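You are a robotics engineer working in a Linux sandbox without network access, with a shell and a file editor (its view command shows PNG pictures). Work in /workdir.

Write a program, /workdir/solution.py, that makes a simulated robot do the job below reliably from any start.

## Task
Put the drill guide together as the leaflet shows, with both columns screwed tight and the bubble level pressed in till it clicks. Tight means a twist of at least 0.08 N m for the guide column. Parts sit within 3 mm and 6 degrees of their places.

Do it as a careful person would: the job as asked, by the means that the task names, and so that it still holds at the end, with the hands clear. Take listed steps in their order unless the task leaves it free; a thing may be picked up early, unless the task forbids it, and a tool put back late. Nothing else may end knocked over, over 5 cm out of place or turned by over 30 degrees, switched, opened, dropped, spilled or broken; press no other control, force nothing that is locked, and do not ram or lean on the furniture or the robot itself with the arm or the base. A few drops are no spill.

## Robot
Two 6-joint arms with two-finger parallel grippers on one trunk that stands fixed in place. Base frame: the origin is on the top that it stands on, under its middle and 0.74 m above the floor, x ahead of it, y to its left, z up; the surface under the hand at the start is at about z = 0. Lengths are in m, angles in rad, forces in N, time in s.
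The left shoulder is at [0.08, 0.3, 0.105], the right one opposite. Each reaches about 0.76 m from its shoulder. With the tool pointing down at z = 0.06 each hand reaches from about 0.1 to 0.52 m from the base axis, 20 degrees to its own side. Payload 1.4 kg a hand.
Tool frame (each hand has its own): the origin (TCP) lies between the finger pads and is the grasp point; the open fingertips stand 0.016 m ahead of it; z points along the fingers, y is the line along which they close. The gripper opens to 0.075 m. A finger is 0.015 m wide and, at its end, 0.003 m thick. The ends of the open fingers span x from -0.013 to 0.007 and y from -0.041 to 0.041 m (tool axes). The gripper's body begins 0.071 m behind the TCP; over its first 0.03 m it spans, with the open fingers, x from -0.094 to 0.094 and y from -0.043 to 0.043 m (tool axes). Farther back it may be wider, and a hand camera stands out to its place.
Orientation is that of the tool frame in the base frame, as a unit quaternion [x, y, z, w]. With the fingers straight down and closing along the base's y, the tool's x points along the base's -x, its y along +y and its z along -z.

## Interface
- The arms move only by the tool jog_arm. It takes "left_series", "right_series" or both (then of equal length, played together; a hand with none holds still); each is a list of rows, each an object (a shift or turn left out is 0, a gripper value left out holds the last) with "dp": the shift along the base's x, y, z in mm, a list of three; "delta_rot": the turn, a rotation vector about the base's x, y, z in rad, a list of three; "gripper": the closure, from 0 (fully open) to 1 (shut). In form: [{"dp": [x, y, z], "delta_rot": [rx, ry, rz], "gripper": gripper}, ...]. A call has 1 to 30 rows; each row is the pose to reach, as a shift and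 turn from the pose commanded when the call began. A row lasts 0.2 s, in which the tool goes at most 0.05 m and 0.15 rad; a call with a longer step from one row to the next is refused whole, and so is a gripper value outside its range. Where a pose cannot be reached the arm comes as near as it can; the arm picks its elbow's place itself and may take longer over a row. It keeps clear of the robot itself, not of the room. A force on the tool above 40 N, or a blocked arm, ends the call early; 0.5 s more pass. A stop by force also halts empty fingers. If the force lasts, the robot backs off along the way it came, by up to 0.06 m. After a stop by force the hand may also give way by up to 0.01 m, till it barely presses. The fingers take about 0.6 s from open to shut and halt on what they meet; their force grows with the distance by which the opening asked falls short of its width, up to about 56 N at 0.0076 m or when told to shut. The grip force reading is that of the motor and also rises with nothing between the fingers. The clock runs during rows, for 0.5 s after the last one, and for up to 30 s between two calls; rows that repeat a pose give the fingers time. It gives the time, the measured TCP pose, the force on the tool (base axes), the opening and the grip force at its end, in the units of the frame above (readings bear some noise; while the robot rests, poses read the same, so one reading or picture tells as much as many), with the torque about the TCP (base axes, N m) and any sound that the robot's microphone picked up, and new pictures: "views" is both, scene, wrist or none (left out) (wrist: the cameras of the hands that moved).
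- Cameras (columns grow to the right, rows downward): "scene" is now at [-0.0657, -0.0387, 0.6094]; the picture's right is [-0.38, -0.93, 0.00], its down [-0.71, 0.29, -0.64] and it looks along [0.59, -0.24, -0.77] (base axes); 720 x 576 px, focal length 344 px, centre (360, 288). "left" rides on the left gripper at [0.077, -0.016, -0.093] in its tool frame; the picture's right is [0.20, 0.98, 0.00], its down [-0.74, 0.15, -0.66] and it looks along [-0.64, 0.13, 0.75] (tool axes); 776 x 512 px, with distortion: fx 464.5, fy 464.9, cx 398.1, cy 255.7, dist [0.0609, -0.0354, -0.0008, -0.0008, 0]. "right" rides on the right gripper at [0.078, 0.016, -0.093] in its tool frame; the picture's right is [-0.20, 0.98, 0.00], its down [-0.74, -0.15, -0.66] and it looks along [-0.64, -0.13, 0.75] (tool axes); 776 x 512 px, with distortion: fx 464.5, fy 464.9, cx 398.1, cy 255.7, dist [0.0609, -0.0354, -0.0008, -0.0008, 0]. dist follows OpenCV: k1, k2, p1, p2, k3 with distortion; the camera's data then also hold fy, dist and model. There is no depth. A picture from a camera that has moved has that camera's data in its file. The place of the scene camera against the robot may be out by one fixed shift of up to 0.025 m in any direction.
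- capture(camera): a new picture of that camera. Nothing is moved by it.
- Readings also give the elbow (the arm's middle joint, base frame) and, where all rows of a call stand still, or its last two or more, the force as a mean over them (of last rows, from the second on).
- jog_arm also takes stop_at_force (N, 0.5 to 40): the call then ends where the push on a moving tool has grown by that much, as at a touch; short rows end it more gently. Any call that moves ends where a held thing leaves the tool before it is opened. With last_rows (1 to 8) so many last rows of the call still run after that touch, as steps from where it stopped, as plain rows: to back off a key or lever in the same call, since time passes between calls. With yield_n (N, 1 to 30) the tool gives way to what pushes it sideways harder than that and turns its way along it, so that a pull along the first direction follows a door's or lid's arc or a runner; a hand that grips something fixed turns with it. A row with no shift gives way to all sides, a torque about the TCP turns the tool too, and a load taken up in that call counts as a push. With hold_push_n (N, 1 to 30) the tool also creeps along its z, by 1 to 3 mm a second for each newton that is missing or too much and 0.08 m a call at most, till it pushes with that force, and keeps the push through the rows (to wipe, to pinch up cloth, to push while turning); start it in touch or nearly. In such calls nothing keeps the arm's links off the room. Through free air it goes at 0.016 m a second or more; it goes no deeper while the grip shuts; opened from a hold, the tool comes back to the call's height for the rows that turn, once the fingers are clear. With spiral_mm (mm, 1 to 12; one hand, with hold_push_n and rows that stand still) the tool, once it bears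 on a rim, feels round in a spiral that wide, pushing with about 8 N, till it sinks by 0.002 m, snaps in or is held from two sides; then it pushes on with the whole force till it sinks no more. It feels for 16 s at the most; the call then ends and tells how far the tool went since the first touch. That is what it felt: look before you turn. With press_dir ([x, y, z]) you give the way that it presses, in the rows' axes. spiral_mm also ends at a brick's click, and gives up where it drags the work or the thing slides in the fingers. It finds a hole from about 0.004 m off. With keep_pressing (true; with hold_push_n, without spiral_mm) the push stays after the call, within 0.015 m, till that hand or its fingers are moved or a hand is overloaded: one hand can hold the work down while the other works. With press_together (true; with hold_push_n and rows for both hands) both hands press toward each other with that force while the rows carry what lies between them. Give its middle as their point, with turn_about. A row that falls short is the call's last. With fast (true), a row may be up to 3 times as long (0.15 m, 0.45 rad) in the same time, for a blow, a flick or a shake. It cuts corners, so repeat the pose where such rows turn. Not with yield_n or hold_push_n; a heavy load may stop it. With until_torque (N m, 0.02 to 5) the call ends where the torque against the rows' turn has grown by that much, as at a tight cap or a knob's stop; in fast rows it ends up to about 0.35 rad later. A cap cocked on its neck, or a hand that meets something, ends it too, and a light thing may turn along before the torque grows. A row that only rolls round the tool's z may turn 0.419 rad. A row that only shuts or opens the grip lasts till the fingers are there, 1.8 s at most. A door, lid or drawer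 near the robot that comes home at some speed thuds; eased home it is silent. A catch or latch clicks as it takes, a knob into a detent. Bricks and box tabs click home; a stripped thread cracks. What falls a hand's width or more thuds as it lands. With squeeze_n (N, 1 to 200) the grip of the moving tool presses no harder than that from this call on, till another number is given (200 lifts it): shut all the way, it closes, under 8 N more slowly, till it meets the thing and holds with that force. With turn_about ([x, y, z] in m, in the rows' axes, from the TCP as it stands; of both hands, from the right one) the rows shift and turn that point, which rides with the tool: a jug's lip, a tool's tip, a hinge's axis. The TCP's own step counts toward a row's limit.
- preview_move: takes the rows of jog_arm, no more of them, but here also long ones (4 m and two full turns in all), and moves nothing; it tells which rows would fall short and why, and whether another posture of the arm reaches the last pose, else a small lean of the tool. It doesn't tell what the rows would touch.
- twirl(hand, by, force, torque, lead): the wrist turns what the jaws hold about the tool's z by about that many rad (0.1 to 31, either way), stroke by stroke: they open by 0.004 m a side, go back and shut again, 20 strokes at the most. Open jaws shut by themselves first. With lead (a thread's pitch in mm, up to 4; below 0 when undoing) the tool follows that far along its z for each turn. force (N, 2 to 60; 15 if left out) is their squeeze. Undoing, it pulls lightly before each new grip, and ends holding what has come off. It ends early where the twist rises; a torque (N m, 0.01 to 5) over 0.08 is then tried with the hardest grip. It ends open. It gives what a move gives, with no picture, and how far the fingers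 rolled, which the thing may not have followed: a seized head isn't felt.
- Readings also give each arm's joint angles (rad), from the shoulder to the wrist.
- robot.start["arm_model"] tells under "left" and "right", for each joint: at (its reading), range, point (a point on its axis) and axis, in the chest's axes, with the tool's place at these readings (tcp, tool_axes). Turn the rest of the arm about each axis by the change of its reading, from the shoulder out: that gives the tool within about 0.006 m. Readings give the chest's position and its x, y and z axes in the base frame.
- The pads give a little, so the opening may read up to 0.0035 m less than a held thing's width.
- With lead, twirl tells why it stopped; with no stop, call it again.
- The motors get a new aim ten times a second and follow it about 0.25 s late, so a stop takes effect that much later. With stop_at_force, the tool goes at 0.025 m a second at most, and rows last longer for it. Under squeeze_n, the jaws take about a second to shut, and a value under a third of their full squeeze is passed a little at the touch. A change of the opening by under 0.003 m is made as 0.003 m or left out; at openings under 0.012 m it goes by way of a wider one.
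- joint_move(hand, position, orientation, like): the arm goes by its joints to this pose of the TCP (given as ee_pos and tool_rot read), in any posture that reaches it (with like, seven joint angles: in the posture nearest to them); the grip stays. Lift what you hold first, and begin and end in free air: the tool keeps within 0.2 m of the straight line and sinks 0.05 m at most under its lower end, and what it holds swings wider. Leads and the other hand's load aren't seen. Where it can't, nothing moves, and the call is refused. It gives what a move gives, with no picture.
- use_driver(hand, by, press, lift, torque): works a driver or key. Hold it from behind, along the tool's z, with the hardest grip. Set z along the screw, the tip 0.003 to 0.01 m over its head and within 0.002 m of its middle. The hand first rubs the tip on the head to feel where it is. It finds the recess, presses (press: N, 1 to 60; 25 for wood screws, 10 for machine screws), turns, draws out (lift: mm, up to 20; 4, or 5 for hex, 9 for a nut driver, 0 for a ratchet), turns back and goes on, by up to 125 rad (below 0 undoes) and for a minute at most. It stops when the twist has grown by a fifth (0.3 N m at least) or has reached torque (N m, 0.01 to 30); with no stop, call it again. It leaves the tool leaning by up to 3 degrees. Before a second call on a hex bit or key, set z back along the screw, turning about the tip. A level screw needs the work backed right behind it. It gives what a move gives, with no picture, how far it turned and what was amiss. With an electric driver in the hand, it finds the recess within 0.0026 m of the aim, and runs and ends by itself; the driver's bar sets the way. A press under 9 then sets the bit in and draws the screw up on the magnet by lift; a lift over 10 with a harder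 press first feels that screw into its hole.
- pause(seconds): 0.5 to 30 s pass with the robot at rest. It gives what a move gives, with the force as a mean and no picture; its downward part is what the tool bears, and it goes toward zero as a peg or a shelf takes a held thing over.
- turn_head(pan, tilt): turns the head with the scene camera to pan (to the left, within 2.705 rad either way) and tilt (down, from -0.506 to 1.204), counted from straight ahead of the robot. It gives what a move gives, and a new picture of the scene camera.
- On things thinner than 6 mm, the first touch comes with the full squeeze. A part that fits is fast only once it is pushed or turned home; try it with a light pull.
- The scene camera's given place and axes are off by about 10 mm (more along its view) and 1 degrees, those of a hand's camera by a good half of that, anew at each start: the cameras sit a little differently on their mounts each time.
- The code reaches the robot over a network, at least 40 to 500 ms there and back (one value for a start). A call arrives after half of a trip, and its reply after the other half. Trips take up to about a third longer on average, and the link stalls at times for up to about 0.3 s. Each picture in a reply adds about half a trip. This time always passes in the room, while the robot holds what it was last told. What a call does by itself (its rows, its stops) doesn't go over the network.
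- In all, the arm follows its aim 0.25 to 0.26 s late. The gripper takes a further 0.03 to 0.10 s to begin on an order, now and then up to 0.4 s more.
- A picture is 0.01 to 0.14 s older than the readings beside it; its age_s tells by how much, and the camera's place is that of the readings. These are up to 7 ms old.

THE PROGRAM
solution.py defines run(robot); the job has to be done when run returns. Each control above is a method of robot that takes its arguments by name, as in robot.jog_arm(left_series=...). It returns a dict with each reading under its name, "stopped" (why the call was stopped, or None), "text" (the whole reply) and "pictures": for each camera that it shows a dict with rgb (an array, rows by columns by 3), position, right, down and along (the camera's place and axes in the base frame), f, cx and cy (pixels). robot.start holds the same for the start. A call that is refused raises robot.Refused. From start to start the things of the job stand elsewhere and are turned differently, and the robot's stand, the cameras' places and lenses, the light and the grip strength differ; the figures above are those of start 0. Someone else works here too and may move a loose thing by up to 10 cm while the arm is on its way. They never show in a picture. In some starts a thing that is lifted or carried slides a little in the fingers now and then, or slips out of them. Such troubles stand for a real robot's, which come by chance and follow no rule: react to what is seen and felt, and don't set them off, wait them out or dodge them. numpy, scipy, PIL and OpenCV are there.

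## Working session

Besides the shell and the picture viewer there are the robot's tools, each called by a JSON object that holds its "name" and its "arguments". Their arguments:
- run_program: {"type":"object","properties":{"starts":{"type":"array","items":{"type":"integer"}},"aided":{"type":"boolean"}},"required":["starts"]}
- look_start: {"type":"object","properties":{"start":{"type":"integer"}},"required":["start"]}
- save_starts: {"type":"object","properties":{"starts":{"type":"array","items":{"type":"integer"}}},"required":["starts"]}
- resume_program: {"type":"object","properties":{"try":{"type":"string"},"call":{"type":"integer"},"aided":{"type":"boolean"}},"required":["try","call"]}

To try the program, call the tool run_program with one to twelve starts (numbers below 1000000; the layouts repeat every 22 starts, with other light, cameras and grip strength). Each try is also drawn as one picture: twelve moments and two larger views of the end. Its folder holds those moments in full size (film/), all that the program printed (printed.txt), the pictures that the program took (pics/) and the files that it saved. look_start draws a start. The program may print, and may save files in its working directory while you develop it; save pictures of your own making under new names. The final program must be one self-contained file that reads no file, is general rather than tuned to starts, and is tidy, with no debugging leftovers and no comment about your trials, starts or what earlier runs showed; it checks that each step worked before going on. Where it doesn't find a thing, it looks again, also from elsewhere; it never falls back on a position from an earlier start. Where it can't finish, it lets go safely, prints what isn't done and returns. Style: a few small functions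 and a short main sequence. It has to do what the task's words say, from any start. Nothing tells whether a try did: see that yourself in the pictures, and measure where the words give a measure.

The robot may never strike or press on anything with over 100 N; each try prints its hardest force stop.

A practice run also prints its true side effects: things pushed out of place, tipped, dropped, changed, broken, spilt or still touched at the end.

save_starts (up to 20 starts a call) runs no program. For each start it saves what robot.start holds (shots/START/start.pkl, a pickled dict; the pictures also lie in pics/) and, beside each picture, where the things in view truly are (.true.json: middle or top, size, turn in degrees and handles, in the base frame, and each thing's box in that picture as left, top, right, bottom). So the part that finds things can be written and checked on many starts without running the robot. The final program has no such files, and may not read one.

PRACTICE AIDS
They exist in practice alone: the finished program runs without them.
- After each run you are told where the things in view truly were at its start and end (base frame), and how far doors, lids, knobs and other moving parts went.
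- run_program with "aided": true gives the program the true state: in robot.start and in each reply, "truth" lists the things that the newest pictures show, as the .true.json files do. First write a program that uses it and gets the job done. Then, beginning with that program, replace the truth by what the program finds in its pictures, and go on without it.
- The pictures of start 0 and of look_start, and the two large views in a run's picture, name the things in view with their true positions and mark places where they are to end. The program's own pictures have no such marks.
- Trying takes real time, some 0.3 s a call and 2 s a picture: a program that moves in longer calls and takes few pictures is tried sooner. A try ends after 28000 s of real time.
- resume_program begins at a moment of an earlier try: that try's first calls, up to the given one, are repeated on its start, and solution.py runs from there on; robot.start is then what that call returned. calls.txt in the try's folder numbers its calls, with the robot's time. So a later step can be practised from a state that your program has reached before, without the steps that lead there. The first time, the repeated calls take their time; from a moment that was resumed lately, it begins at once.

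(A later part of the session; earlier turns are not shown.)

```bash
cd /workdir; wc -l src/*.py; ls; cat b.sh; cat dev/s2.sh dev/t.sh
```

```text
   99 src/a_geom.py
  193 src/b_shapes.py
   76 src/c_kit.py
  195 src/d_vision.py
  160 src/e_arm.py
  137 src/f_cell.py
  205 src/g_find.py
  157 src/h_grasp.py
  367 src/i_steps.py
   14 src/z_main.py
 1603 total
__pycache__
b.sh
dev
pics
runs
shots
solution.py
src
start0
#!/bin/bash
# dev build: b.sh dev/xN.py
cd /workdir && cat src/[a-y]_*.py dev/dbg.py dev/x1.py "$@" > solution.py && python -m py_compile solution.py
#!/bin/bash
# shorter trace: s2.sh run [width]; collapses repeats
grep -nE '^####|^== (put_down|gauge|check_base|retire)|   > (found|DROP|best_pinch|rest)|!!|TROUBLE|>> .*(left the tool|thud)|SLID|Traceback' runs/$1/trace.txt | sed -E 's/\[[0-9]+\] t[0-9]+ .*>> />> /; s/(e column|ence pin|n spring|carriage| spindle) \[/[/g; s/ +/ /g' | cut -c1-${2:-150}
#!/bin/bash
# compact trace lines a..b: t.sh run a b [width]
sed -n "$2,$3p" runs/$1/trace.txt | sed -E 's/ M\[[^]]*\]//; s/>> stopped in row (.).*(left the tool|force).*/STOP \1 \2/; s/tcp.*fix/fix/; s/(e column|ence pin|n spring|carriage| spindle) \[/[/g; s/ +/ /g' | cut -c1-${4:-150}
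```

```bash
cd /workdir; cat src/a_geom.py src/b_shapes.py src/c_kit.py
```

```text
"""Puts the drill guide together with the right arm, guided by its hand camera.

Each picture is matched with a model of the kit, edge by edge. That gives the true pose of the
hand, of the parts and of the part in the fingers, so every move is aimed by what is seen.
"""
from collections import namedtuple
from contextlib import suppress

import cv2
import numpy as np
from scipy.ndimage import gaussian_filter1d
from scipy.spatial import ConvexHull
from scipy.spatial.transform import Rotation

MM = 0.001
DEG = np.pi / 180
UP = np.array([0.0, 0.0, 1.0])


class Trouble(Exception):
    """A step cannot be finished."""


# ---------------------------------------------------------------- poses

def rotation(vector):
    return cv2.Rodrigues(np.asarray(vector, float))[0]


def rotvec(matrix):
    return Rotation.from_matrix(matrix).as_rotvec()


def pose(place=(0, 0, 0), turn=np.eye(3)):
    result = np.eye(4)
    result[:3, :3], result[:3, 3] = turn, place
    return result


def upright(x, y, z, yaw=0.0):
    return pose((x, y, z), rotation(yaw * UP))


def inverse(frame):
    return pose(-frame[:3, :3].T @ frame[:3, 3], frame[:3, :3].T)


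def carry(frame, points):
    return np.asarray(points) @ frame[:3, :3].T + frame[:3, 3]


def unit(vectors):
    return vectors / (np.linalg.norm(vectors, axis=-1, keepdims=True) + 1e-12)


def heading(frame):
    return np.arctan2(frame[1, 0], frame[0, 0])


def first(option):
    return option[0]


def change(start, end):
    """The shift and the turn that lead from one pose to another."""
    return np.r_[end[:3, 3] - start[:3, 3], rotvec(end[:3, :3] @ start[:3, :3].T)]


def changed(frame, step):
    return pose(frame[:3, 3] + step[:3], rotation(step[3:]) @ frame[:3, :3])


def between(start, end, share):
    return changed(start, share * change(start, end))


def apart(start, end):
    """The distance and the angle between two poses."""
    cosine = (np.trace(end[:3, :3] @ start[:3, :3].T) - 1) / 2
    return np.linalg.norm(end[:3, 3] - start[:3, 3]), np.arccos(np.clip(cosine, -1, 1))


def line(start, end, stride):
    """Poses along the straight way, the end included."""
    distance, angle = apart(start, end)
    count = int(max(distance / stride, angle / min(0.12, 6 * stride))) + 1
    return [between(start, end, k / count) for k in range(1, count + 1)]


def aim(azimuth, lean):
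    """Tool axes: fingers down, leaned towards the azimuth, closing level and across it."""
    return rotation(azimuth * UP) @ rotation((0, -lean, 0)) @ np.diag([-1.0, 1.0, -1.0])


def lying(direction):
    """The axes of a rod that lies with its top in that direction and its x downward."""
    return rotation(direction * UP) @ rotation((0, np.pi / 2, 0))


# ---------------------------------------------------------------- shapes

# How the colour changes from inside a part to outside it; zero allows any change.
DARK, PALE, ANY = (0.58, 0.58, 0.58), (-0.58, -0.58, -0.58), (0.0, 0.0, 0.0)
TEAL, ORANGE, YELLOW, GREEN = (0.85, -0.35, -0.35), (-0.6, 0.55, 0.55), (-0.4, -0.3, 0.9), (0.8, -0.6, 0.0)


def edge_rows(points, along, outward, tint, comb=0.0):
    """Edge samples, one per row: point, tangent, outward direction, tint, coil pitch."""
    columns = [np.broadcast_to(c, points.shape) for c in (points, along, outward, tint)]
    return np.hstack(columns + [np.full((len(points), 1), comb)])


class Solid:
    """A convex shape, given by the normals of its faces and its extent along them."""

    def __init__(self, faces, extent):
        self.faces, self.extent = faces, extent

    def hides(self, eye, points, margin):
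        """Whether the shape, grown by the margin, lies between the eye and each point."""
        room = self.extent + margin - self.faces @ eye
        rate = (points - eye) @ self.faces.T
        cross = room / np.where(np.abs(rate) < 1e-9, 1e-9, rate)
        enter = np.where(rate < -1e-9, cross, 0).max(1)
        return enter < np.where(rate < -1e-9, 1, cross).min(1)


class Block(Solid):
    """An upright prism with rounded corners, given in mm; a rod if it is all corner. Its two bevels may differ."""

    def __init__(self, radius, low, high, tint, at=(0, 0), half=None, bevel=0.0, comb=0.0, gap=3.0):
        self.radius, self.low, self.high = radius * MM, low * MM, high * MM
        self.tint, self.bevels, self.comb, self.gap = tint, np.full(2, bevel) * MM, comb * MM, gap * MM
        self.at = np.array(at) * MM
        self.core = np.array(half or (radius, radius)) * MM - self.radius
        self.rim, self.out = self.trace()
        angles = np.arange(24) * np.pi / 12
        walls = np.c_[np.cos(angles), np.sin(angles)]
        super().__init__(np.r_[np.c_[walls, np.zeros(24)], [UP, -UP]],
                         np.r_[walls @ self.at + np.abs(walls) @ self.core + self.radius, self.high, -self.low])

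    def trace(self):
        """Points round the prism and their outward normals."""
        count = 4 * max(4, int(np.ceil(np.pi / 2 * self.radius / self.gap))) if self.radius else 0
        angles = (np.arange(count) + 0.5) * 2 * np.pi / max(count, 1)
        out = [np.c_[np.cos(angles), np.sin(angles)]]
        rim = [np.sign(out[0]) * self.core + self.radius * out[0]]
        for normal in np.r_[np.eye(2), -np.eye(2)]:
            span = np.abs(normal[::-1]) * self.core
            count = int(2 * span.max() / self.gap)
            steps = (np.arange(count)[:, None] + 0.5) * 2 / max(count, 1) - 1
            rim.append(normal * (self.core + self.radius) + steps * span)
            out.append(np.tile(normal, (count, 1)))
        return [np.pad(np.vstack(rows), ((0, 0), (0, 1))) for rows in ([r + self.at for r in rim], out)]

    def edges(self, eye):
        """The outline seen from the eye, and the creases of an unbevelled block."""
        rows = [self.sides(eye)]
        along = np.cross(UP, self.out)
        for height, sign, bevel in zip((self.low, self.high), (-1, 1), self.bevels):
            points = self.rim + height * UP
            front = ((eye - points) * self.out).sum(1)
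            above = sign * (eye[2] - height)
            flat = (np.abs(front) > abs(above))[:, None]
            points = points - bevel * np.where(flat, self.out, sign * UP)
            outward = unit(self.out + sign * UP)
            rows.append(edge_rows(points, along, outward, self.tint)[(front > 0) != (above > 0)])
            if above > 0 and not bevel:
                rows.append(edge_rows(points, along, outward, ANY)[front > 0])
        return np.vstack(rows)

    def sides(self, eye):
        count = max(2, int((self.high - self.low) / self.gap))
        heights = np.linspace(self.low + self.bevels[0] + MM, self.high - self.bevels[1] - MM, count)
        rows = []
        for sign in (1, -1):
            centre = self.at
            for _ in range(3):
                sight = eye[:2] - centre
                graze = np.arccos(min(0.99, self.radius / np.linalg.norm(sight)))
                angle = np.arctan2(sight[1], sight[0]) + sign * graze
                normal = np.array([np.cos(angle), np.sin(angle), 0.0])
                centre = self.at + np.sign(normal[:2]) * self.core
            foot = np.r_[centre, 0] + self.radius * normal
            rows.append(edge_rows(foot + heights[:, None] * UP, UP, normal, self.tint, self.comb))
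        return np.vstack(rows)

    def distance(self, points):
        level = np.linalg.norm(np.maximum(np.abs(points[:, :2] - self.at) - self.core, 0), axis=1) - self.radius
        upward = np.maximum(points[:, 2] - self.high, self.low - points[:, 2])
        return np.where((level > 0) & (upward > 0), np.hypot(level, upward), np.maximum(level, upward))


class Hole(Block):
    """The bevelled mouth of a bore in a top face."""

    def __init__(self, radius, height, at=(0, 0), bevel=0.8):
        super().__init__(radius, height - bevel, height, DARK, at, bevel=bevel, gap=2.0)

    def edges(self, eye):
        above = eye[2] - self.high
        front = ((eye - self.rim) * self.out).sum(1)
        points = self.rim + np.where((front > above)[:, None], self.high * UP + self.bevels[1] * self.out, self.low * UP)
        steep = above > 0.2 * np.linalg.norm(eye[:2] - self.at)
        return edge_rows(points, np.cross(UP, self.out), self.out, DARK)[:len(points) * steep]


class Body:
    """Something rigid, with its pose in its parent's frame. A stray part is one that has left its packing."""

    def __init__(self, name, parent=None, local=np.eye(4), blocks=(), holes=()):
        self.name, self.parent, self.local = name, parent, local.copy()
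        self.blocks, self.holes, self.stray = blocks, holes, False

    @property
    def size(self):
        """Its greatest radius and its height."""
        return max(block.radius + block.core.max() for block in self.blocks), max(block.high for block in self.blocks)

    @property
    def middle(self):
        return carry(self.world, self.size[1] / 2 * UP)

    @property
    def world(self):
        return self.parent.world @ self.local if self.parent else self.local

    def chain(self):
        return [self] + (self.parent.chain() if self.parent else [])

    def attach(self, parent, world=None):
        world = self.world if world is None else world
        self.parent, self.local = parent, inverse(parent.world) @ world if parent else world

    def edges(self, eye):
        """Edge samples in the body's frame that its own blocks leave in view."""
        rows = np.vstack([block.edges(eye) for block in self.blocks])
        for block in self.blocks:
            rows = rows[~block.hides(eye, rows[:, :3], -0.5 * MM - block.bevels.max() / 2)]
        return np.vstack([rows] + [hole.edges(eye) for hole in self.holes])

    def hides(self, eye, points, margin):
        into = inverse(self.world)
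        return np.any([block.hides(carry(into, eye), carry(into, points), margin) for block in self.blocks], axis=0)

    def distance(self, points):
        points = carry(inverse(self.world), points)
        return np.min([block.distance(points) for block in self.blocks], axis=0)

    def skin(self):
        """Points all over the body's walls, in its own frame."""
        return np.vstack([block.rim[::int(7 * MM / block.gap)] + height * UP for block in self.blocks
                          for height in np.linspace(block.low, block.high, 2 + int(100 * (block.high - block.low)))])


class Fingers(Body):
    """Both fingers, in the tool's frame."""

    # outer root, outer knee, outer tip, near and far corner of the pad's tip, far and near corner of its root
    CORNERS = MM * np.array([[6.1, 23.9, -51.5], [6.1, 7.5, -12.4], [5.9, 2.7, 15.6], [4.9, 0.1, 15.5],
                             [-7.6, -0.4, 13.1], [-57.6, 2.7, -43.1], [4.7, 2.7, -50.9]])
    ROOT = MM * np.array([[10, 0, -62], [10, 28, -62], [-70, 0, -62], [-50, 28, -62], [10, 28, -48]])
    width = 0.075

    def placed(self, points, side):
        return (points + (0, self.width / 2, 0)) * (1, side, 1)

    def hulls(self):
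        parts = self.CORNERS[1:5], np.r_[self.CORNERS[[0, 1, 3, 4, 5, 6]], self.ROOT]
        return [self.placed(part, side) for part in parts for side in (1, -1)]

    def adjust(self, width):
        self.width = width
        planes = [ConvexHull(hull).equations for hull in self.hulls()]
        self.blocks = [Solid(rows[:, :3], -rows[:, 3]) for rows in planes]

    def edges(self, eye):
        rows = []
        for side in (1, -1):
            corners = self.placed(self.CORNERS, side)
            lines = [(0, 1, 14), (1, 2, 6), (2, 3, 2)]
            if side * eye[1] < self.width / 2 - 4 * MM:
                lines += [(3, 4, 4), (4, 5, 16)]
            for first, last, count in lines:
                start, along = corners[first], corners[last] - corners[first]
                outward = unit(np.cross(along, start - eye))
                outward *= np.sign(outward @ (start - corners.mean(0)))
                points = start + np.linspace(0.12, 0.88, count)[:, None] * along
                rows.append(edge_rows(points, unit(along), outward, DARK))
        return np.vstack(rows)


# ---------------------------------------------------------------- the kit (mm)

BOARD_TOP, PLATE_TOP, STUD_TOP, LEAFLET_FOOT = 12, 30.1, 41.7, 140
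STUDS, PIN_HOLES, RECESS = ((48, 0), (-48, 0)), ((24, 36), (-24, 36)), (0, -34)
PEGS = (7.5, (-123, 2)), (7.5, (-188, 2)), (3.5, (-150, 65)), (3.5, (-225, 65))

SHAPES = {
    "board": ([Block(0, 1.4, BOARD_TOP, PALE, half=(250, 110), gap=6),
               Block(3.2, BOARD_TOP, 19.9, DARK, (-215, -62), (17, 17)),
               Block(3.2, BOARD_TOP, 25.7, DARK, (-140, -62), (38, 13))]
              + [Block(radius, BOARD_TOP, 26, DARK, at) for radius, at in PEGS], []),
    "base": ([Block(10.3, 14.4, PLATE_TOP, TEAL, half=(75, 50))]
             + [Block(4, PLATE_TOP, STUD_TOP, ANY, at, bevel=0.9) for at in STUDS],
             [Hole(9.4, PLATE_TOP, at, 0.5) for at in ((0, 0), RECESS)]
             + [Hole(6.25, PLATE_TOP, at, 0.5) for at in PIN_HOLES]),
    "bushing": ([Block(9, 0, 15, YELLOW, bevel=1.0, gap=2), Block(12.85, 15, 27.2, YELLOW, bevel=0.8, gap=2)],
                [Hole(4.5, 27.2, bevel=1.75)]),
    "pin": ([Block(5.9, 0, 42.2, DARK, bevel=1.15, gap=1.5)], []),
    "level": ([Block(8.9, 0, 15.4, YELLOW, bevel=0.9, gap=1.5), Block(6.9, 15.2, 15.4, GREEN, bevel=0.01, gap=1.5)], []),
    "column": ([Block(8, 0, 150.2, ANY, bevel=(0, 1.6), gap=2), Block(4.2, 0, 0.2, DARK, bevel=0.01, gap=1),
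                Block(6.4, 150, 150.2, ANY, bevel=0.01, gap=1)], []),
    "spring": ([Block(11.4, 0.6, 69.6, DARK, bevel=0.8, comb=5.5, gap=2)], []),
    "carriage": ([Block(12.6, 0.3, 24, ORANGE, half=(66, 19))], [Hole(8.4, 24, at, 1.3) for at in STUDS + ((0, 0),)]),
    "stand": ([Block(25.9, 0, 62, ANY)], []),
    "spindle": ([Block(4, 0, 62, ANY, bevel=2.0, gap=2), Block(8, 62, 91, ANY, bevel=0.8, gap=2),
                 Block(14, 91, 99, DARK, bevel=0.8, gap=2), Block(10.2, 95, 126.5, DARK, bevel=0.8, gap=6)], []),
}

# Where the parts are packed on the board: only the places to look at first.
PACKING = {"base": [(0, 30, 12)], "bushing": [(-215, -62, 12)], "pin": [(-117, -62, 12), (-163, -62, 12)],
           "level": [(140, -68, 12)], "column": [(-150, 65, 12), (-225, 65, 12)],
           "spring": [(-123, 2, 12), (-188, 2, 12)], "carriage": [(180, -12, 12)],
           "stand": [(200, 68, 12)], "spindle": [(200, 68, 16)]}


class Kit:
    """The board and all the parts."""

    def __init__(self):
        self.board = Body("board", None, np.eye(4), *SHAPES["board"])
        self.parts = {name: [Body(name, self.board, pose(np.array(at) * MM), *SHAPES[name]) for at in places]
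                      for name, places in PACKING.items()}
        self.base = self.parts["base"][0]
        self.bodies = [self.board] + [part for parts in self.parts.values() for part in parts]

    def floor(self, points):
        """The height of the table, the board or the base's plate under each point."""
        heights = np.zeros(len(points))
        for body in self.bodies[:2]:
            slab, local = body.blocks[0], carry(inverse(body.world), points) * (1, 1, 0)
            heights[slab.distance(local + slab.high * UP) < 1e-6] = body.world[2, 3] + slab.high
        return heights

    def tangled(self, part, frame):
        """Whether the part, in that pose, would reach into another body or another body into it."""
        skin, into = carry(frame, part.skin()), part.world @ inverse(frame)
        gaps = [np.r_[body.distance(skin), part.distance(carry(into @ body.world, body.skin()))].min()
                for body in self.bodies if body is not part]
        return min(gaps) < -2.5 * MM

    def hover(self, part, frame):
        """How far the part, in that pose, is from resting on something: with its foot, or on both sides of its middle."""
        local = part.skin()
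        skin, along = carry(frame, local), local[:, 2] / part.size[1] - 0.5
        gaps = np.min([skin[:, 2]] + [body.distance(skin) for body in self.bodies if body is not part], axis=0)
        return gaps.min() if abs(frame[2, 2]) > 0.9 else max(gaps[along < 0].min(), gaps[along > 0].min())

    def clearance(self, tools, spheres, ignore=()):
        """For each tool pose, the gap from the spheres to the table, the leaflet's side and the bodies."""
        tools = np.array(tools)
        points = (spheres[:, :3] @ tools[:, :3, :3].transpose(0, 2, 1) + tools[:, None, :3, 3]).reshape(-1, 3)
        _, y, z = carry(inverse(self.board.world), points).T
        gaps = [z, LEAFLET_FOOT * MM + 0.36 * z - y] + [b.distance(points) for b in self.bodies if b not in ignore]
        return (np.min(gaps, axis=0).reshape(len(tools), -1) - spheres[:, 3]).min(1)
```

```bash
cd /workdir; cat src/d_vision.py src/e_arm.py
```

```text
# ---------------------------------------------------------------- seeing

WIDE, FINE = (24, 16), (10, 7, 4, 3, 2)


def sample(image, pixels):
    pixels = pixels.astype(np.float32)
    return cv2.remap(image, pixels[..., 0], pixels[..., 1], cv2.INTER_LINEAR, borderMode=cv2.BORDER_REPLICATE)


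def doubt(tilt, yaw, across, height):
    """How far a pose may be off in its parent's axes, given in degrees and mm."""
    return np.array([across * MM, across * MM, height * MM, tilt * DEG, tilt * DEG, yaw * DEG]) + 1e-7


class View:
    """An undistorted picture of the hand camera, and the fitting of bodies to it."""

    def __init__(self, picture, camera, fingers):
        self.camera, self.fingers = camera, fingers
        self.focal = np.array([picture["f"], picture.get("fy", picture["f"])])
        self.centre = np.array([picture["cx"], picture["cy"]])
        lens = np.array([[self.focal[0], 0, self.centre[0]], [0, self.focal[1], self.centre[1]], [0, 0, 1]])
        bend = np.array(picture.get("dist", np.zeros(5)))
        rgb = cv2.undistort(picture["rgb"], lens, bend)
        self.rgb = cv2.GaussianBlur(rgb.astype(np.float32), (0, 0), 0.7)
        self.frame = (cv2.undistort(np.full(rgb.shape[:2], 255, np.uint8), lens, bend) == 255).astype(np.uint8)
        self.frame = cv2.erode(self.frame, np.ones((9, 9)), borderValue=0)
        self.frame[-50:] = 0
        self.clear = self.frame * (1 - self.finger_mask())
        self.support = {}

    def project(self, points):
        return np.clip(points[..., :2] / np.maximum(points[..., 2:], MM) * self.focal + self.centre, -5000, 5000)

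    def finger_mask(self):
        mask = np.zeros_like(self.frame)
        for hull in self.fingers.hulls():
            pixels = self.project(carry(inverse(self.camera.local), hull))
            cv2.fillConvexPoly(mask, cv2.convexHull(np.int32(np.round(pixels))), 1)
        return cv2.dilate(mask, np.ones((7, 7)))

    def outline(self, body, others):
        """The body's edge samples that are in sight."""
        eye = self.camera.world[:3, 3]
        rows = body.edges(carry(inverse(body.world), eye))
        if not len(rows):
            return rows
        points = carry(inverse(self.camera.world) @ body.world, rows[:, :3])
        between_fingers = self.fingers.parent in body.chain() and body.name in ("fingers", "column")
        free = sample(self.frame if between_fingers else self.clear, self.project(points)[None])[0]
        rows = rows[(points[:, 2] > 0.02) & (free > 0)]
        for other in others + [self.fingers] * between_fingers:
            if other is not body and len(rows):
                margin = -0.7 * MM if other.name in ("board", "base") else 0.7 * MM
                rows = rows[~other.hides(eye, carry(body.world, rows[:, :3]), margin)]
        return rows

    def pixels(self, body, rows):
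        """Where edge samples lie in the picture, their outward normals, and pixels per metre along them."""
        to_camera = inverse(self.camera.world) @ body.world
        pixels, ahead, outside = (self.project(carry(to_camera, rows[:, :3] + 1e-4 * step))
                                  for step in (0, rows[:, 3:6], rows[:, 6:9]))
        normals = unit((ahead - pixels)[:, ::-1] * (1, -1))
        normals *= np.where(((outside - pixels) * normals).sum(1) < 0, -1, 1)[:, None]
        return pixels, normals, np.linalg.norm(ahead - pixels, axis=1) * 1e4

    def match(self, body, rows, reach):
        """The nearest fitting edge across each sample: its pixel, the normal and a weight."""
        pixels, normals, scale = self.pixels(body, rows)
        steps = np.arange(-reach - 2, reach + 2.1, 0.5)
        line = pixels[:, None] + normals[:, None] * steps[None, :, None]
        along = normals[:, None, ::-1] * (1, -1)
        if rows[:, 12].any():
            pitch = (rows[:, 12] * scale)[:, None, None]
            profile = np.min([sample(self.rgb, line + k * pitch * along) for k in np.linspace(-0.5, 0.5, 9)], axis=0)
        else:
            profile = np.mean([sample(self.rgb, line + k * along) for k in (-1.5, 0, 1.5)], axis=0)
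        rise, steps = profile[:, 2:] - profile[:, :-2], steps[1:-1]
        tinted = np.maximum(np.einsum("ijk,ik->ij", rise, rows[:, 9:12]), 0)
        gleam = gaussian_filter1d(rise.mean(2, keepdims=True), 5, axis=1, mode="nearest")
        slope = np.where(rows[:, 9:12].any(1)[:, None], tinted, 1.5 * np.linalg.norm(rise - gleam, axis=2))
        peaks = (slope[:, 1:-1] >= slope[:, :-2]) & (slope[:, 1:-1] > slope[:, 2:])
        best = (slope[:, 1:-1] * peaks * np.exp(-0.5 * (steps[1:-1] / reach) ** 2)).argmax(1) + 1
        index = np.arange(len(rows))
        before, top, after = (slope[index, best + k] for k in (-1, 0, 1))
        offset = steps[best] + np.clip(0.25 * (before - after) / np.minimum(before - 2 * top + after, -1e-6), -1, 1)
        contrast = top * peaks[index, best - 1] / np.maximum(profile[index, best + 1].mean(1) + 20, 110)
        return pixels + normals * offset[:, None], normals, np.clip((contrast - 0.02) / 0.08, 0, 1)

    def misfit(self, body, rows, found, normals, movers):
        """Each sample's distance from its edge in pixels, and how it changes as the movers move."""
        points = carry(body.world, rows[:, :3])
        seen = carry(inverse(self.camera.world), points)
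        error = ((self.project(seen) - found) * normals).sum(1)
        pull = normals * self.focal / seen[:, 2:]
        pull = np.c_[pull, -(pull * seen[:, :2]).sum(1) / seen[:, 2]] @ self.camera.world[:3, :3].T
        rates = np.zeros((len(rows), 6 * len(movers)))
        for k, mover in enumerate(movers):
            sign = (mover in body.chain()) - (mover in self.camera.chain())
            if sign:
                axes = mover.world[:3, :3] @ mover.local[:3, :3].T
                rates[:, 6 * k:6 * k + 6] = sign * np.c_[pull @ axes, np.cross(points - mover.world[:3, 3], pull) @ axes]
        return error, rates

    def fit(self, bodies, doubts, reaches, others, also=()):
        """Moves the doubted bodies so that the edges of the bodies lie on those of this picture and any further ones."""
        movers, views = list(doubts), (self, *also)
        start = [mover.local for mover in movers]
        prior = np.concatenate([doubts[mover] for mover in movers]) ** -2
        shift = np.zeros(len(prior))
        for reach in reaches:
            outlines = [(view, body, view.outline(body, others)) for view in views for body in bodies]
            matches = [(view, body, rows, *view.match(body, rows, reach)) for view, body, rows in outlines if len(rows)]
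            spread = max(0.6, reach / 4)
            for _ in range(4):
                stiffness, push = np.diag(prior), prior * shift
                for view, body, rows, found, normals, weight in matches:
                    error, rates = view.misfit(body, rows, found, normals, movers)
                    weight = weight / (spread ** 2 + error ** 2) / (1 + (error / spread / 3) ** 2) / 3
                    stiffness = stiffness + rates.T @ (rates * weight[:, None])
                    push = push + rates.T @ (error * weight)
                shift = shift - np.linalg.solve(stiffness, push)
                for mover, local, step in zip(movers, start, shift.reshape(-1, 6)):
                    mover.local = changed(local, step)
        for view, body, _ in outlines:
            view.support[body] = 0, 0.0
        for view, body, rows, found, normals, weight in matches:
            hits = (np.abs(view.misfit(body, rows, found, normals, [])[0]) < 1.2) & (weight > 0.1)
            view.support[body] = len(rows), hits.mean()

    def tally(self, bodies):
        """How many of the bodies' samples were in sight in the last fit, and the share that lay on edges."""
        counts, shares = np.array([self.support.get(body, (0, 0.0)) for body in bodies]).T
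        return counts.sum(), counts @ shares / max(counts.sum(), 1)

    def shows(self, bodies, share, count=15):
        return (np.array(self.tally(bodies)) >= (count, share)).all()

    def merit(self, bodies):
        count, share = self.tally(bodies)
        return count * (share - 0.7)

    def refit(self, bodies, mover, wide, shifts, others, count, share=0.62, slider=None):
        """Fits afresh with the mover or the slider shifted in each way, and keeps a fit that is clearly better."""
        slider = slider or mover
        old = best = self.merit(bodies) + 0.1 * self.tally(bodies)[0], mover.local, slider.local, dict(self.support)
        for shift in shifts:
            mover.local, slider.local = old[1], pose(shift) @ old[2]
            self.fit(bodies, {mover: wide}, WIDE + FINE, others)
            if self.merit(bodies) > best[0] and self.shows(bodies, share, count):
                best = self.merit(bodies), mover.local, slider.local, dict(self.support)
        _, mover.local, slider.local, self.support = best
        return best is not old

    def keep(self, known):
        """Makes the view stay true when the hand moves on, and blanks out the known parts and the edges of board and base."""
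        self.camera, mask = Body("camera", None, self.camera.world), np.zeros_like(self.clear)
        for body in known:
            for block in body.blocks * (body.name not in ("board", "base")):
                corners = np.r_[block.rim + block.low * UP, block.rim + block.high * UP]
                corners = carry(inverse(self.camera.world) @ body.world, corners)
                if corners[:, 2].min() > 0.02:
                    cv2.fillConvexPoly(mask, cv2.convexHull(np.int32(self.project(corners))), 1)
            rows = self.outline(body, known)
            pixels, normals, scale = self.pixels(body, rows)
            for pixel, along in zip(pixels, normals[:, ::-1] * (1, -1) * scale[:, None] * body.blocks[0].gap / 2):
                cv2.line(mask, *(np.int32(pixel + side * along) for side in (1, -1)), 1)
        self.clear = self.clear * (1 - cv2.dilate(mask, np.ones((5, 5))))

    def scan(self, body, stances, spots, step):
        """The body in each stance on the spots where its outline parts the colours well, with scores, best first."""
        shade = cv2.GaussianBlur(np.log(self.rgb + 12), (0, 0), 1.5)
        eye, to_camera = self.camera.world[:3, 3], inverse(self.camera.world)
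        spots = spots[(np.abs(self.project(carry(to_camera, spots)) - self.centre) < 1.2 * self.centre).all(1)]
        tiles, found = np.round(spots[:, :2] / 0.04), []
        for tile in np.unique(tiles, axis=0):
            near = spots[(tiles == tile).all(1)]
            for stance in stances:
                rows = body.edges(carry(inverse(stance), eye - near.mean(0)))
                rows = rows[rows[:, 9:12].any(1) | (body.name in ("column", "spindle"))]
                rows = rows[::max(1, len(rows) // 50)]
                points, along = carry(stance, rows[:, :3]), rows[:, 3:6] @ stance[:3, :3].T
                across = unit(np.cross(along, points + near.mean(0) - eye))
                across *= np.sign((across * (rows[:, 6:9] @ stance[:3, :3].T)).sum(1))[:, None]
                inside, outside = (self.project(carry(to_camera, points + side * step * across + near[:, None]))
                                   for side in (-0.8, 0.8))
                seen = np.prod([sample(self.clear, at) for at in (inside, outside, (inside + outside) / 2)], axis=0)
                contrast = sample(shade, outside) - sample(shade, inside)
                gain = np.where(rows[:, 9:12].any(1), (contrast * rows[:, 9:12]).sum(2), 2.5 * contrast.std(2) + 0.4 * np.abs(contrast.mean(2)))
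                score = (np.clip(gain / 0.35, -0.5, 1) * seen).sum(1) / (0.6 * seen.sum(1) + 0.4 * len(rows))
                found.append((score.max(), pose(near[score.argmax()]) @ stance))
        return sorted(found, key=first, reverse=True)


# ---------------------------------------------------------------- the arm

JOINTS = [0, 1, 3, 4, 5, 6]
FULL_OPENING = 0.075
CAMERA_BODY = np.array([86, 16, -102]) * MM


# Slices through a finger (mm): tool z, x of its far edge, thickness.
FINGER_SLICES = ((14, -7, 3), (10, -10, 3.5), (5, -15, 4.5), (0, -19, 5.5), (-6, -25, 6.5), (-12, -30, 7.5),
                 (-20, -37, 11), (-30, -46, 15), (-40, -58, 19), (-52, -94, 24))


def hand_spheres(opening):
    """Spheres that cover the hand, one per row: centre in the tool's frame, radius."""
    rows = [(x, side * (opening / MM + thick) / 2, z, thick / 2) for z, far, thick in FINGER_SLICES for side in (1, -1)
            for x in np.linspace(6 - thick / 2, far + thick / 2, int((6 - far) / max(thick / 2, 4)) + 1)]
    rails = [(x, y, -83, 12) for x in np.linspace(-82, 0, 8) for y in np.linspace(-33, 33, 7)]
    wrist = [(-44, 0, z, 33) for z in range(-110, -200, -20)] + [(-44, 0, -220, 50)]
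    camera = [(x, 12, x / 6 - 118, 9) for x in range(-10, 70, 12)] + [(86, 16, -102, 24)]
    return np.array(rows + rails + wrist + camera) * MM


class Linkage:
    """The right arm's joints, and how the true pose of the tool differs from the read one."""

    def __init__(self, start):
        model, chest = start["arm_model"]["right"], np.array(start["chest position"])
        self.zero, self.limits = np.array(model["at"])[JOINTS], np.array(model["range"])[JOINTS]
        self.points, self.axes = np.array(model["point"])[JOINTS] + chest, unit(np.array(model["axis"])[JOINTS])
        self.tool = pose(model["tcp"] + chest, Rotation.from_matrix(np.array(model["tool_axes"]).T).as_matrix())
        self.offsets, self.rest, self.learnt_at = np.zeros(6), np.zeros(6), np.zeros(6)
        self.weight, self.evidence = np.diag(np.r_[[3 * DEG] * 6, 0.03, 0.03, 0.01] ** -2), np.zeros(9)

    def forward(self, angles):
        """The tool's pose, a point on each joint's axis, and how the tool shifts and turns with each joint."""
        link, points, axes = np.eye(4), [], []
        for point, axis, angle in zip(self.points, self.axes, angles - self.zero):
            points.append(carry(link, point))
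            axes.append(link[:3, :3] @ axis)
            turn = rotation(axis * angle)
            link = link @ pose(point - turn @ point, turn)
        tool = link @ self.tool
        return tool, points, np.c_[np.cross(axes, tool[:3, 3] - points), axes].T

    def error(self, angles):
        return self.forward(angles)[2] @ self.offsets + self.rest

    def learn(self, angles, error, sure):
        """Takes in a seen error; a sure one also tells of the offset in each joint and in the map."""
        rates = self.forward(angles)[2]
        if sure:
            effects = np.c_[rates, np.eye(6, 3)]
            news = min(1, np.abs(angles - self.learnt_at).max() / 0.3 + 0.05)
            weighted = news * effects.T / doubt(0.6, 0.6, 2, 2) ** 2
            self.weight, self.evidence = self.weight + weighted @ effects, self.evidence + weighted @ error
            self.offsets, self.learnt_at = np.linalg.solve(self.weight, self.evidence)[:6], angles
        self.rest = error - rates @ self.offsets

    def solve(self, goal, angles):
        """Joint angles for a true pose and their least distance from a limit, below zero if out of reach."""
        for _ in range(40):
            tool, points, rates = self.forward(angles)
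            miss = change(changed(tool, rates @ self.offsets + self.rest), goal)
            if np.abs(miss).max() < 1e-4:
                upper_arm = np.linspace(points[1], points[2], 20)
                room = np.linalg.norm(upper_arm - carry(tool, CAMERA_BODY), axis=1).min() - 0.04
                return angles, min(*(angles - self.limits[:, 0]), *(self.limits[:, 1] - angles), 6 * room)
            step = np.linalg.solve(rates.T @ rates + 1e-5 * np.eye(6), rates.T @ miss)
            angles = angles + step * min(1, 0.4 / np.abs(step).max())
            angles[5] = (angles[5] + np.pi) % (2 * np.pi) - np.pi
        return angles, -1.0


class Arm:
    """Moves the right hand. `tool` is its true pose: the reading, corrected by what the pictures showed."""

    def __init__(self, robot):
        self.robot, self.linkage, self.clicks = robot, Linkage(robot.start), 0
        self.tool = Body("tool")
        self.fingers = Fingers("fingers", self.tool)
        self.take(robot.start)
        picture = robot.start["pictures"]["right"]
        axes = Rotation.from_matrix(np.array([picture["right"], picture["down"], picture["along"]]).T)
        self.camera = Body("camera", self.tool, inverse(self.read) @ pose(picture["position"], axes.as_matrix()))

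    def take(self, reply):
        self.reply = reply
        self.read = pose(reply["right_ee_pos"], Rotation.from_quat(reply["right_tool_rot"]).as_matrix())
        self.angles = np.array(reply["right_joint angles"])[JOINTS]
        self.clicks += "snap" in reply.get("text", "")
        self.fingers.adjust(reply["right_width"])
        self.tool.local = changed(self.read, self.linkage.error(self.angles))

    def learn(self, sure):
        self.linkage.learn(self.angles, change(self.read, self.tool.local), sure)

    def picture(self):
        return View(self.robot.capture(camera="right")["pictures"]["right"], self.camera, self.fingers)

    def jog(self, rows, **options):
        try:
            self.take(self.robot.jog_arm(right_series=rows, **options))
        except self.robot.Refused as refusal:
            raise Trouble(f"a move was refused ({refusal})") from refusal
        return not self.reply["stopped"]

    def swing(self, goal, share):
        """The pose that the tool passes when all joints turn evenly towards the goal."""
        angles = self.linkage.solve(goal, self.angles)[0]
        return self.linkage.forward(self.angles + share * (angles - self.angles))[0]

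    def follow(self, goals):
        """How the true poses will read, and how near the joints come to a limit: below zero if out of reach."""
        angles, least, readings = self.angles, np.inf, []
        for goal in goals:
            angles, margin = self.linkage.solve(goal, angles)
            readings.append(changed(goal, -self.linkage.error(angles)))
            least = min(least, margin)
            if least < 0:
                break
        return readings, least

    def leeway(self, goals):
        return self.follow(goals)[1]

    @staticmethod
    def rows(start, readings):
        steps = [change(start, reading) for reading in readings]
        return [{"dp": list(step[:3] / MM), "delta_rot": list(step[3:])} for step in steps]

    def clears_body(self, goals):
        """Whether the robot would take these true poses without meeting itself."""
        rows = self.rows(self.read, self.follow(goals)[0])
        return "robot's body" not in self.robot.preview_move(right_series=rows)["text"]

    def move(self, *goals, stride=0.025, **options):
        """Takes the tool through true poses; tells whether nothing stopped it."""
        poses = [self.tool.world]
        for goal in goals:
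            poses += line(poses[-1], goal, stride)
        readings, leeway = self.follow(poses[1:])
        if leeway < 0:
            raise Trouble("a pose is out of reach")
        readings.insert(0, self.read)
        for first in range(0, len(readings) - 1, 29):
            rows = self.rows(readings[first], readings[first + 1:first + 30])
            if not self.jog(rows + rows[-1:], **options):
                return False
        return True

    def shift(self, vector, **options):
        return self.move(pose(vector) @ self.tool.world, **options)

    def open(self, width):
        self.jog([{"gripper": float(np.clip(1 - width / FULL_OPENING, 0, 1))}] * 2)

    def grip(self, force):
        self.jog([{"gripper": 1.0}] * 4, squeeze_n=force)
```

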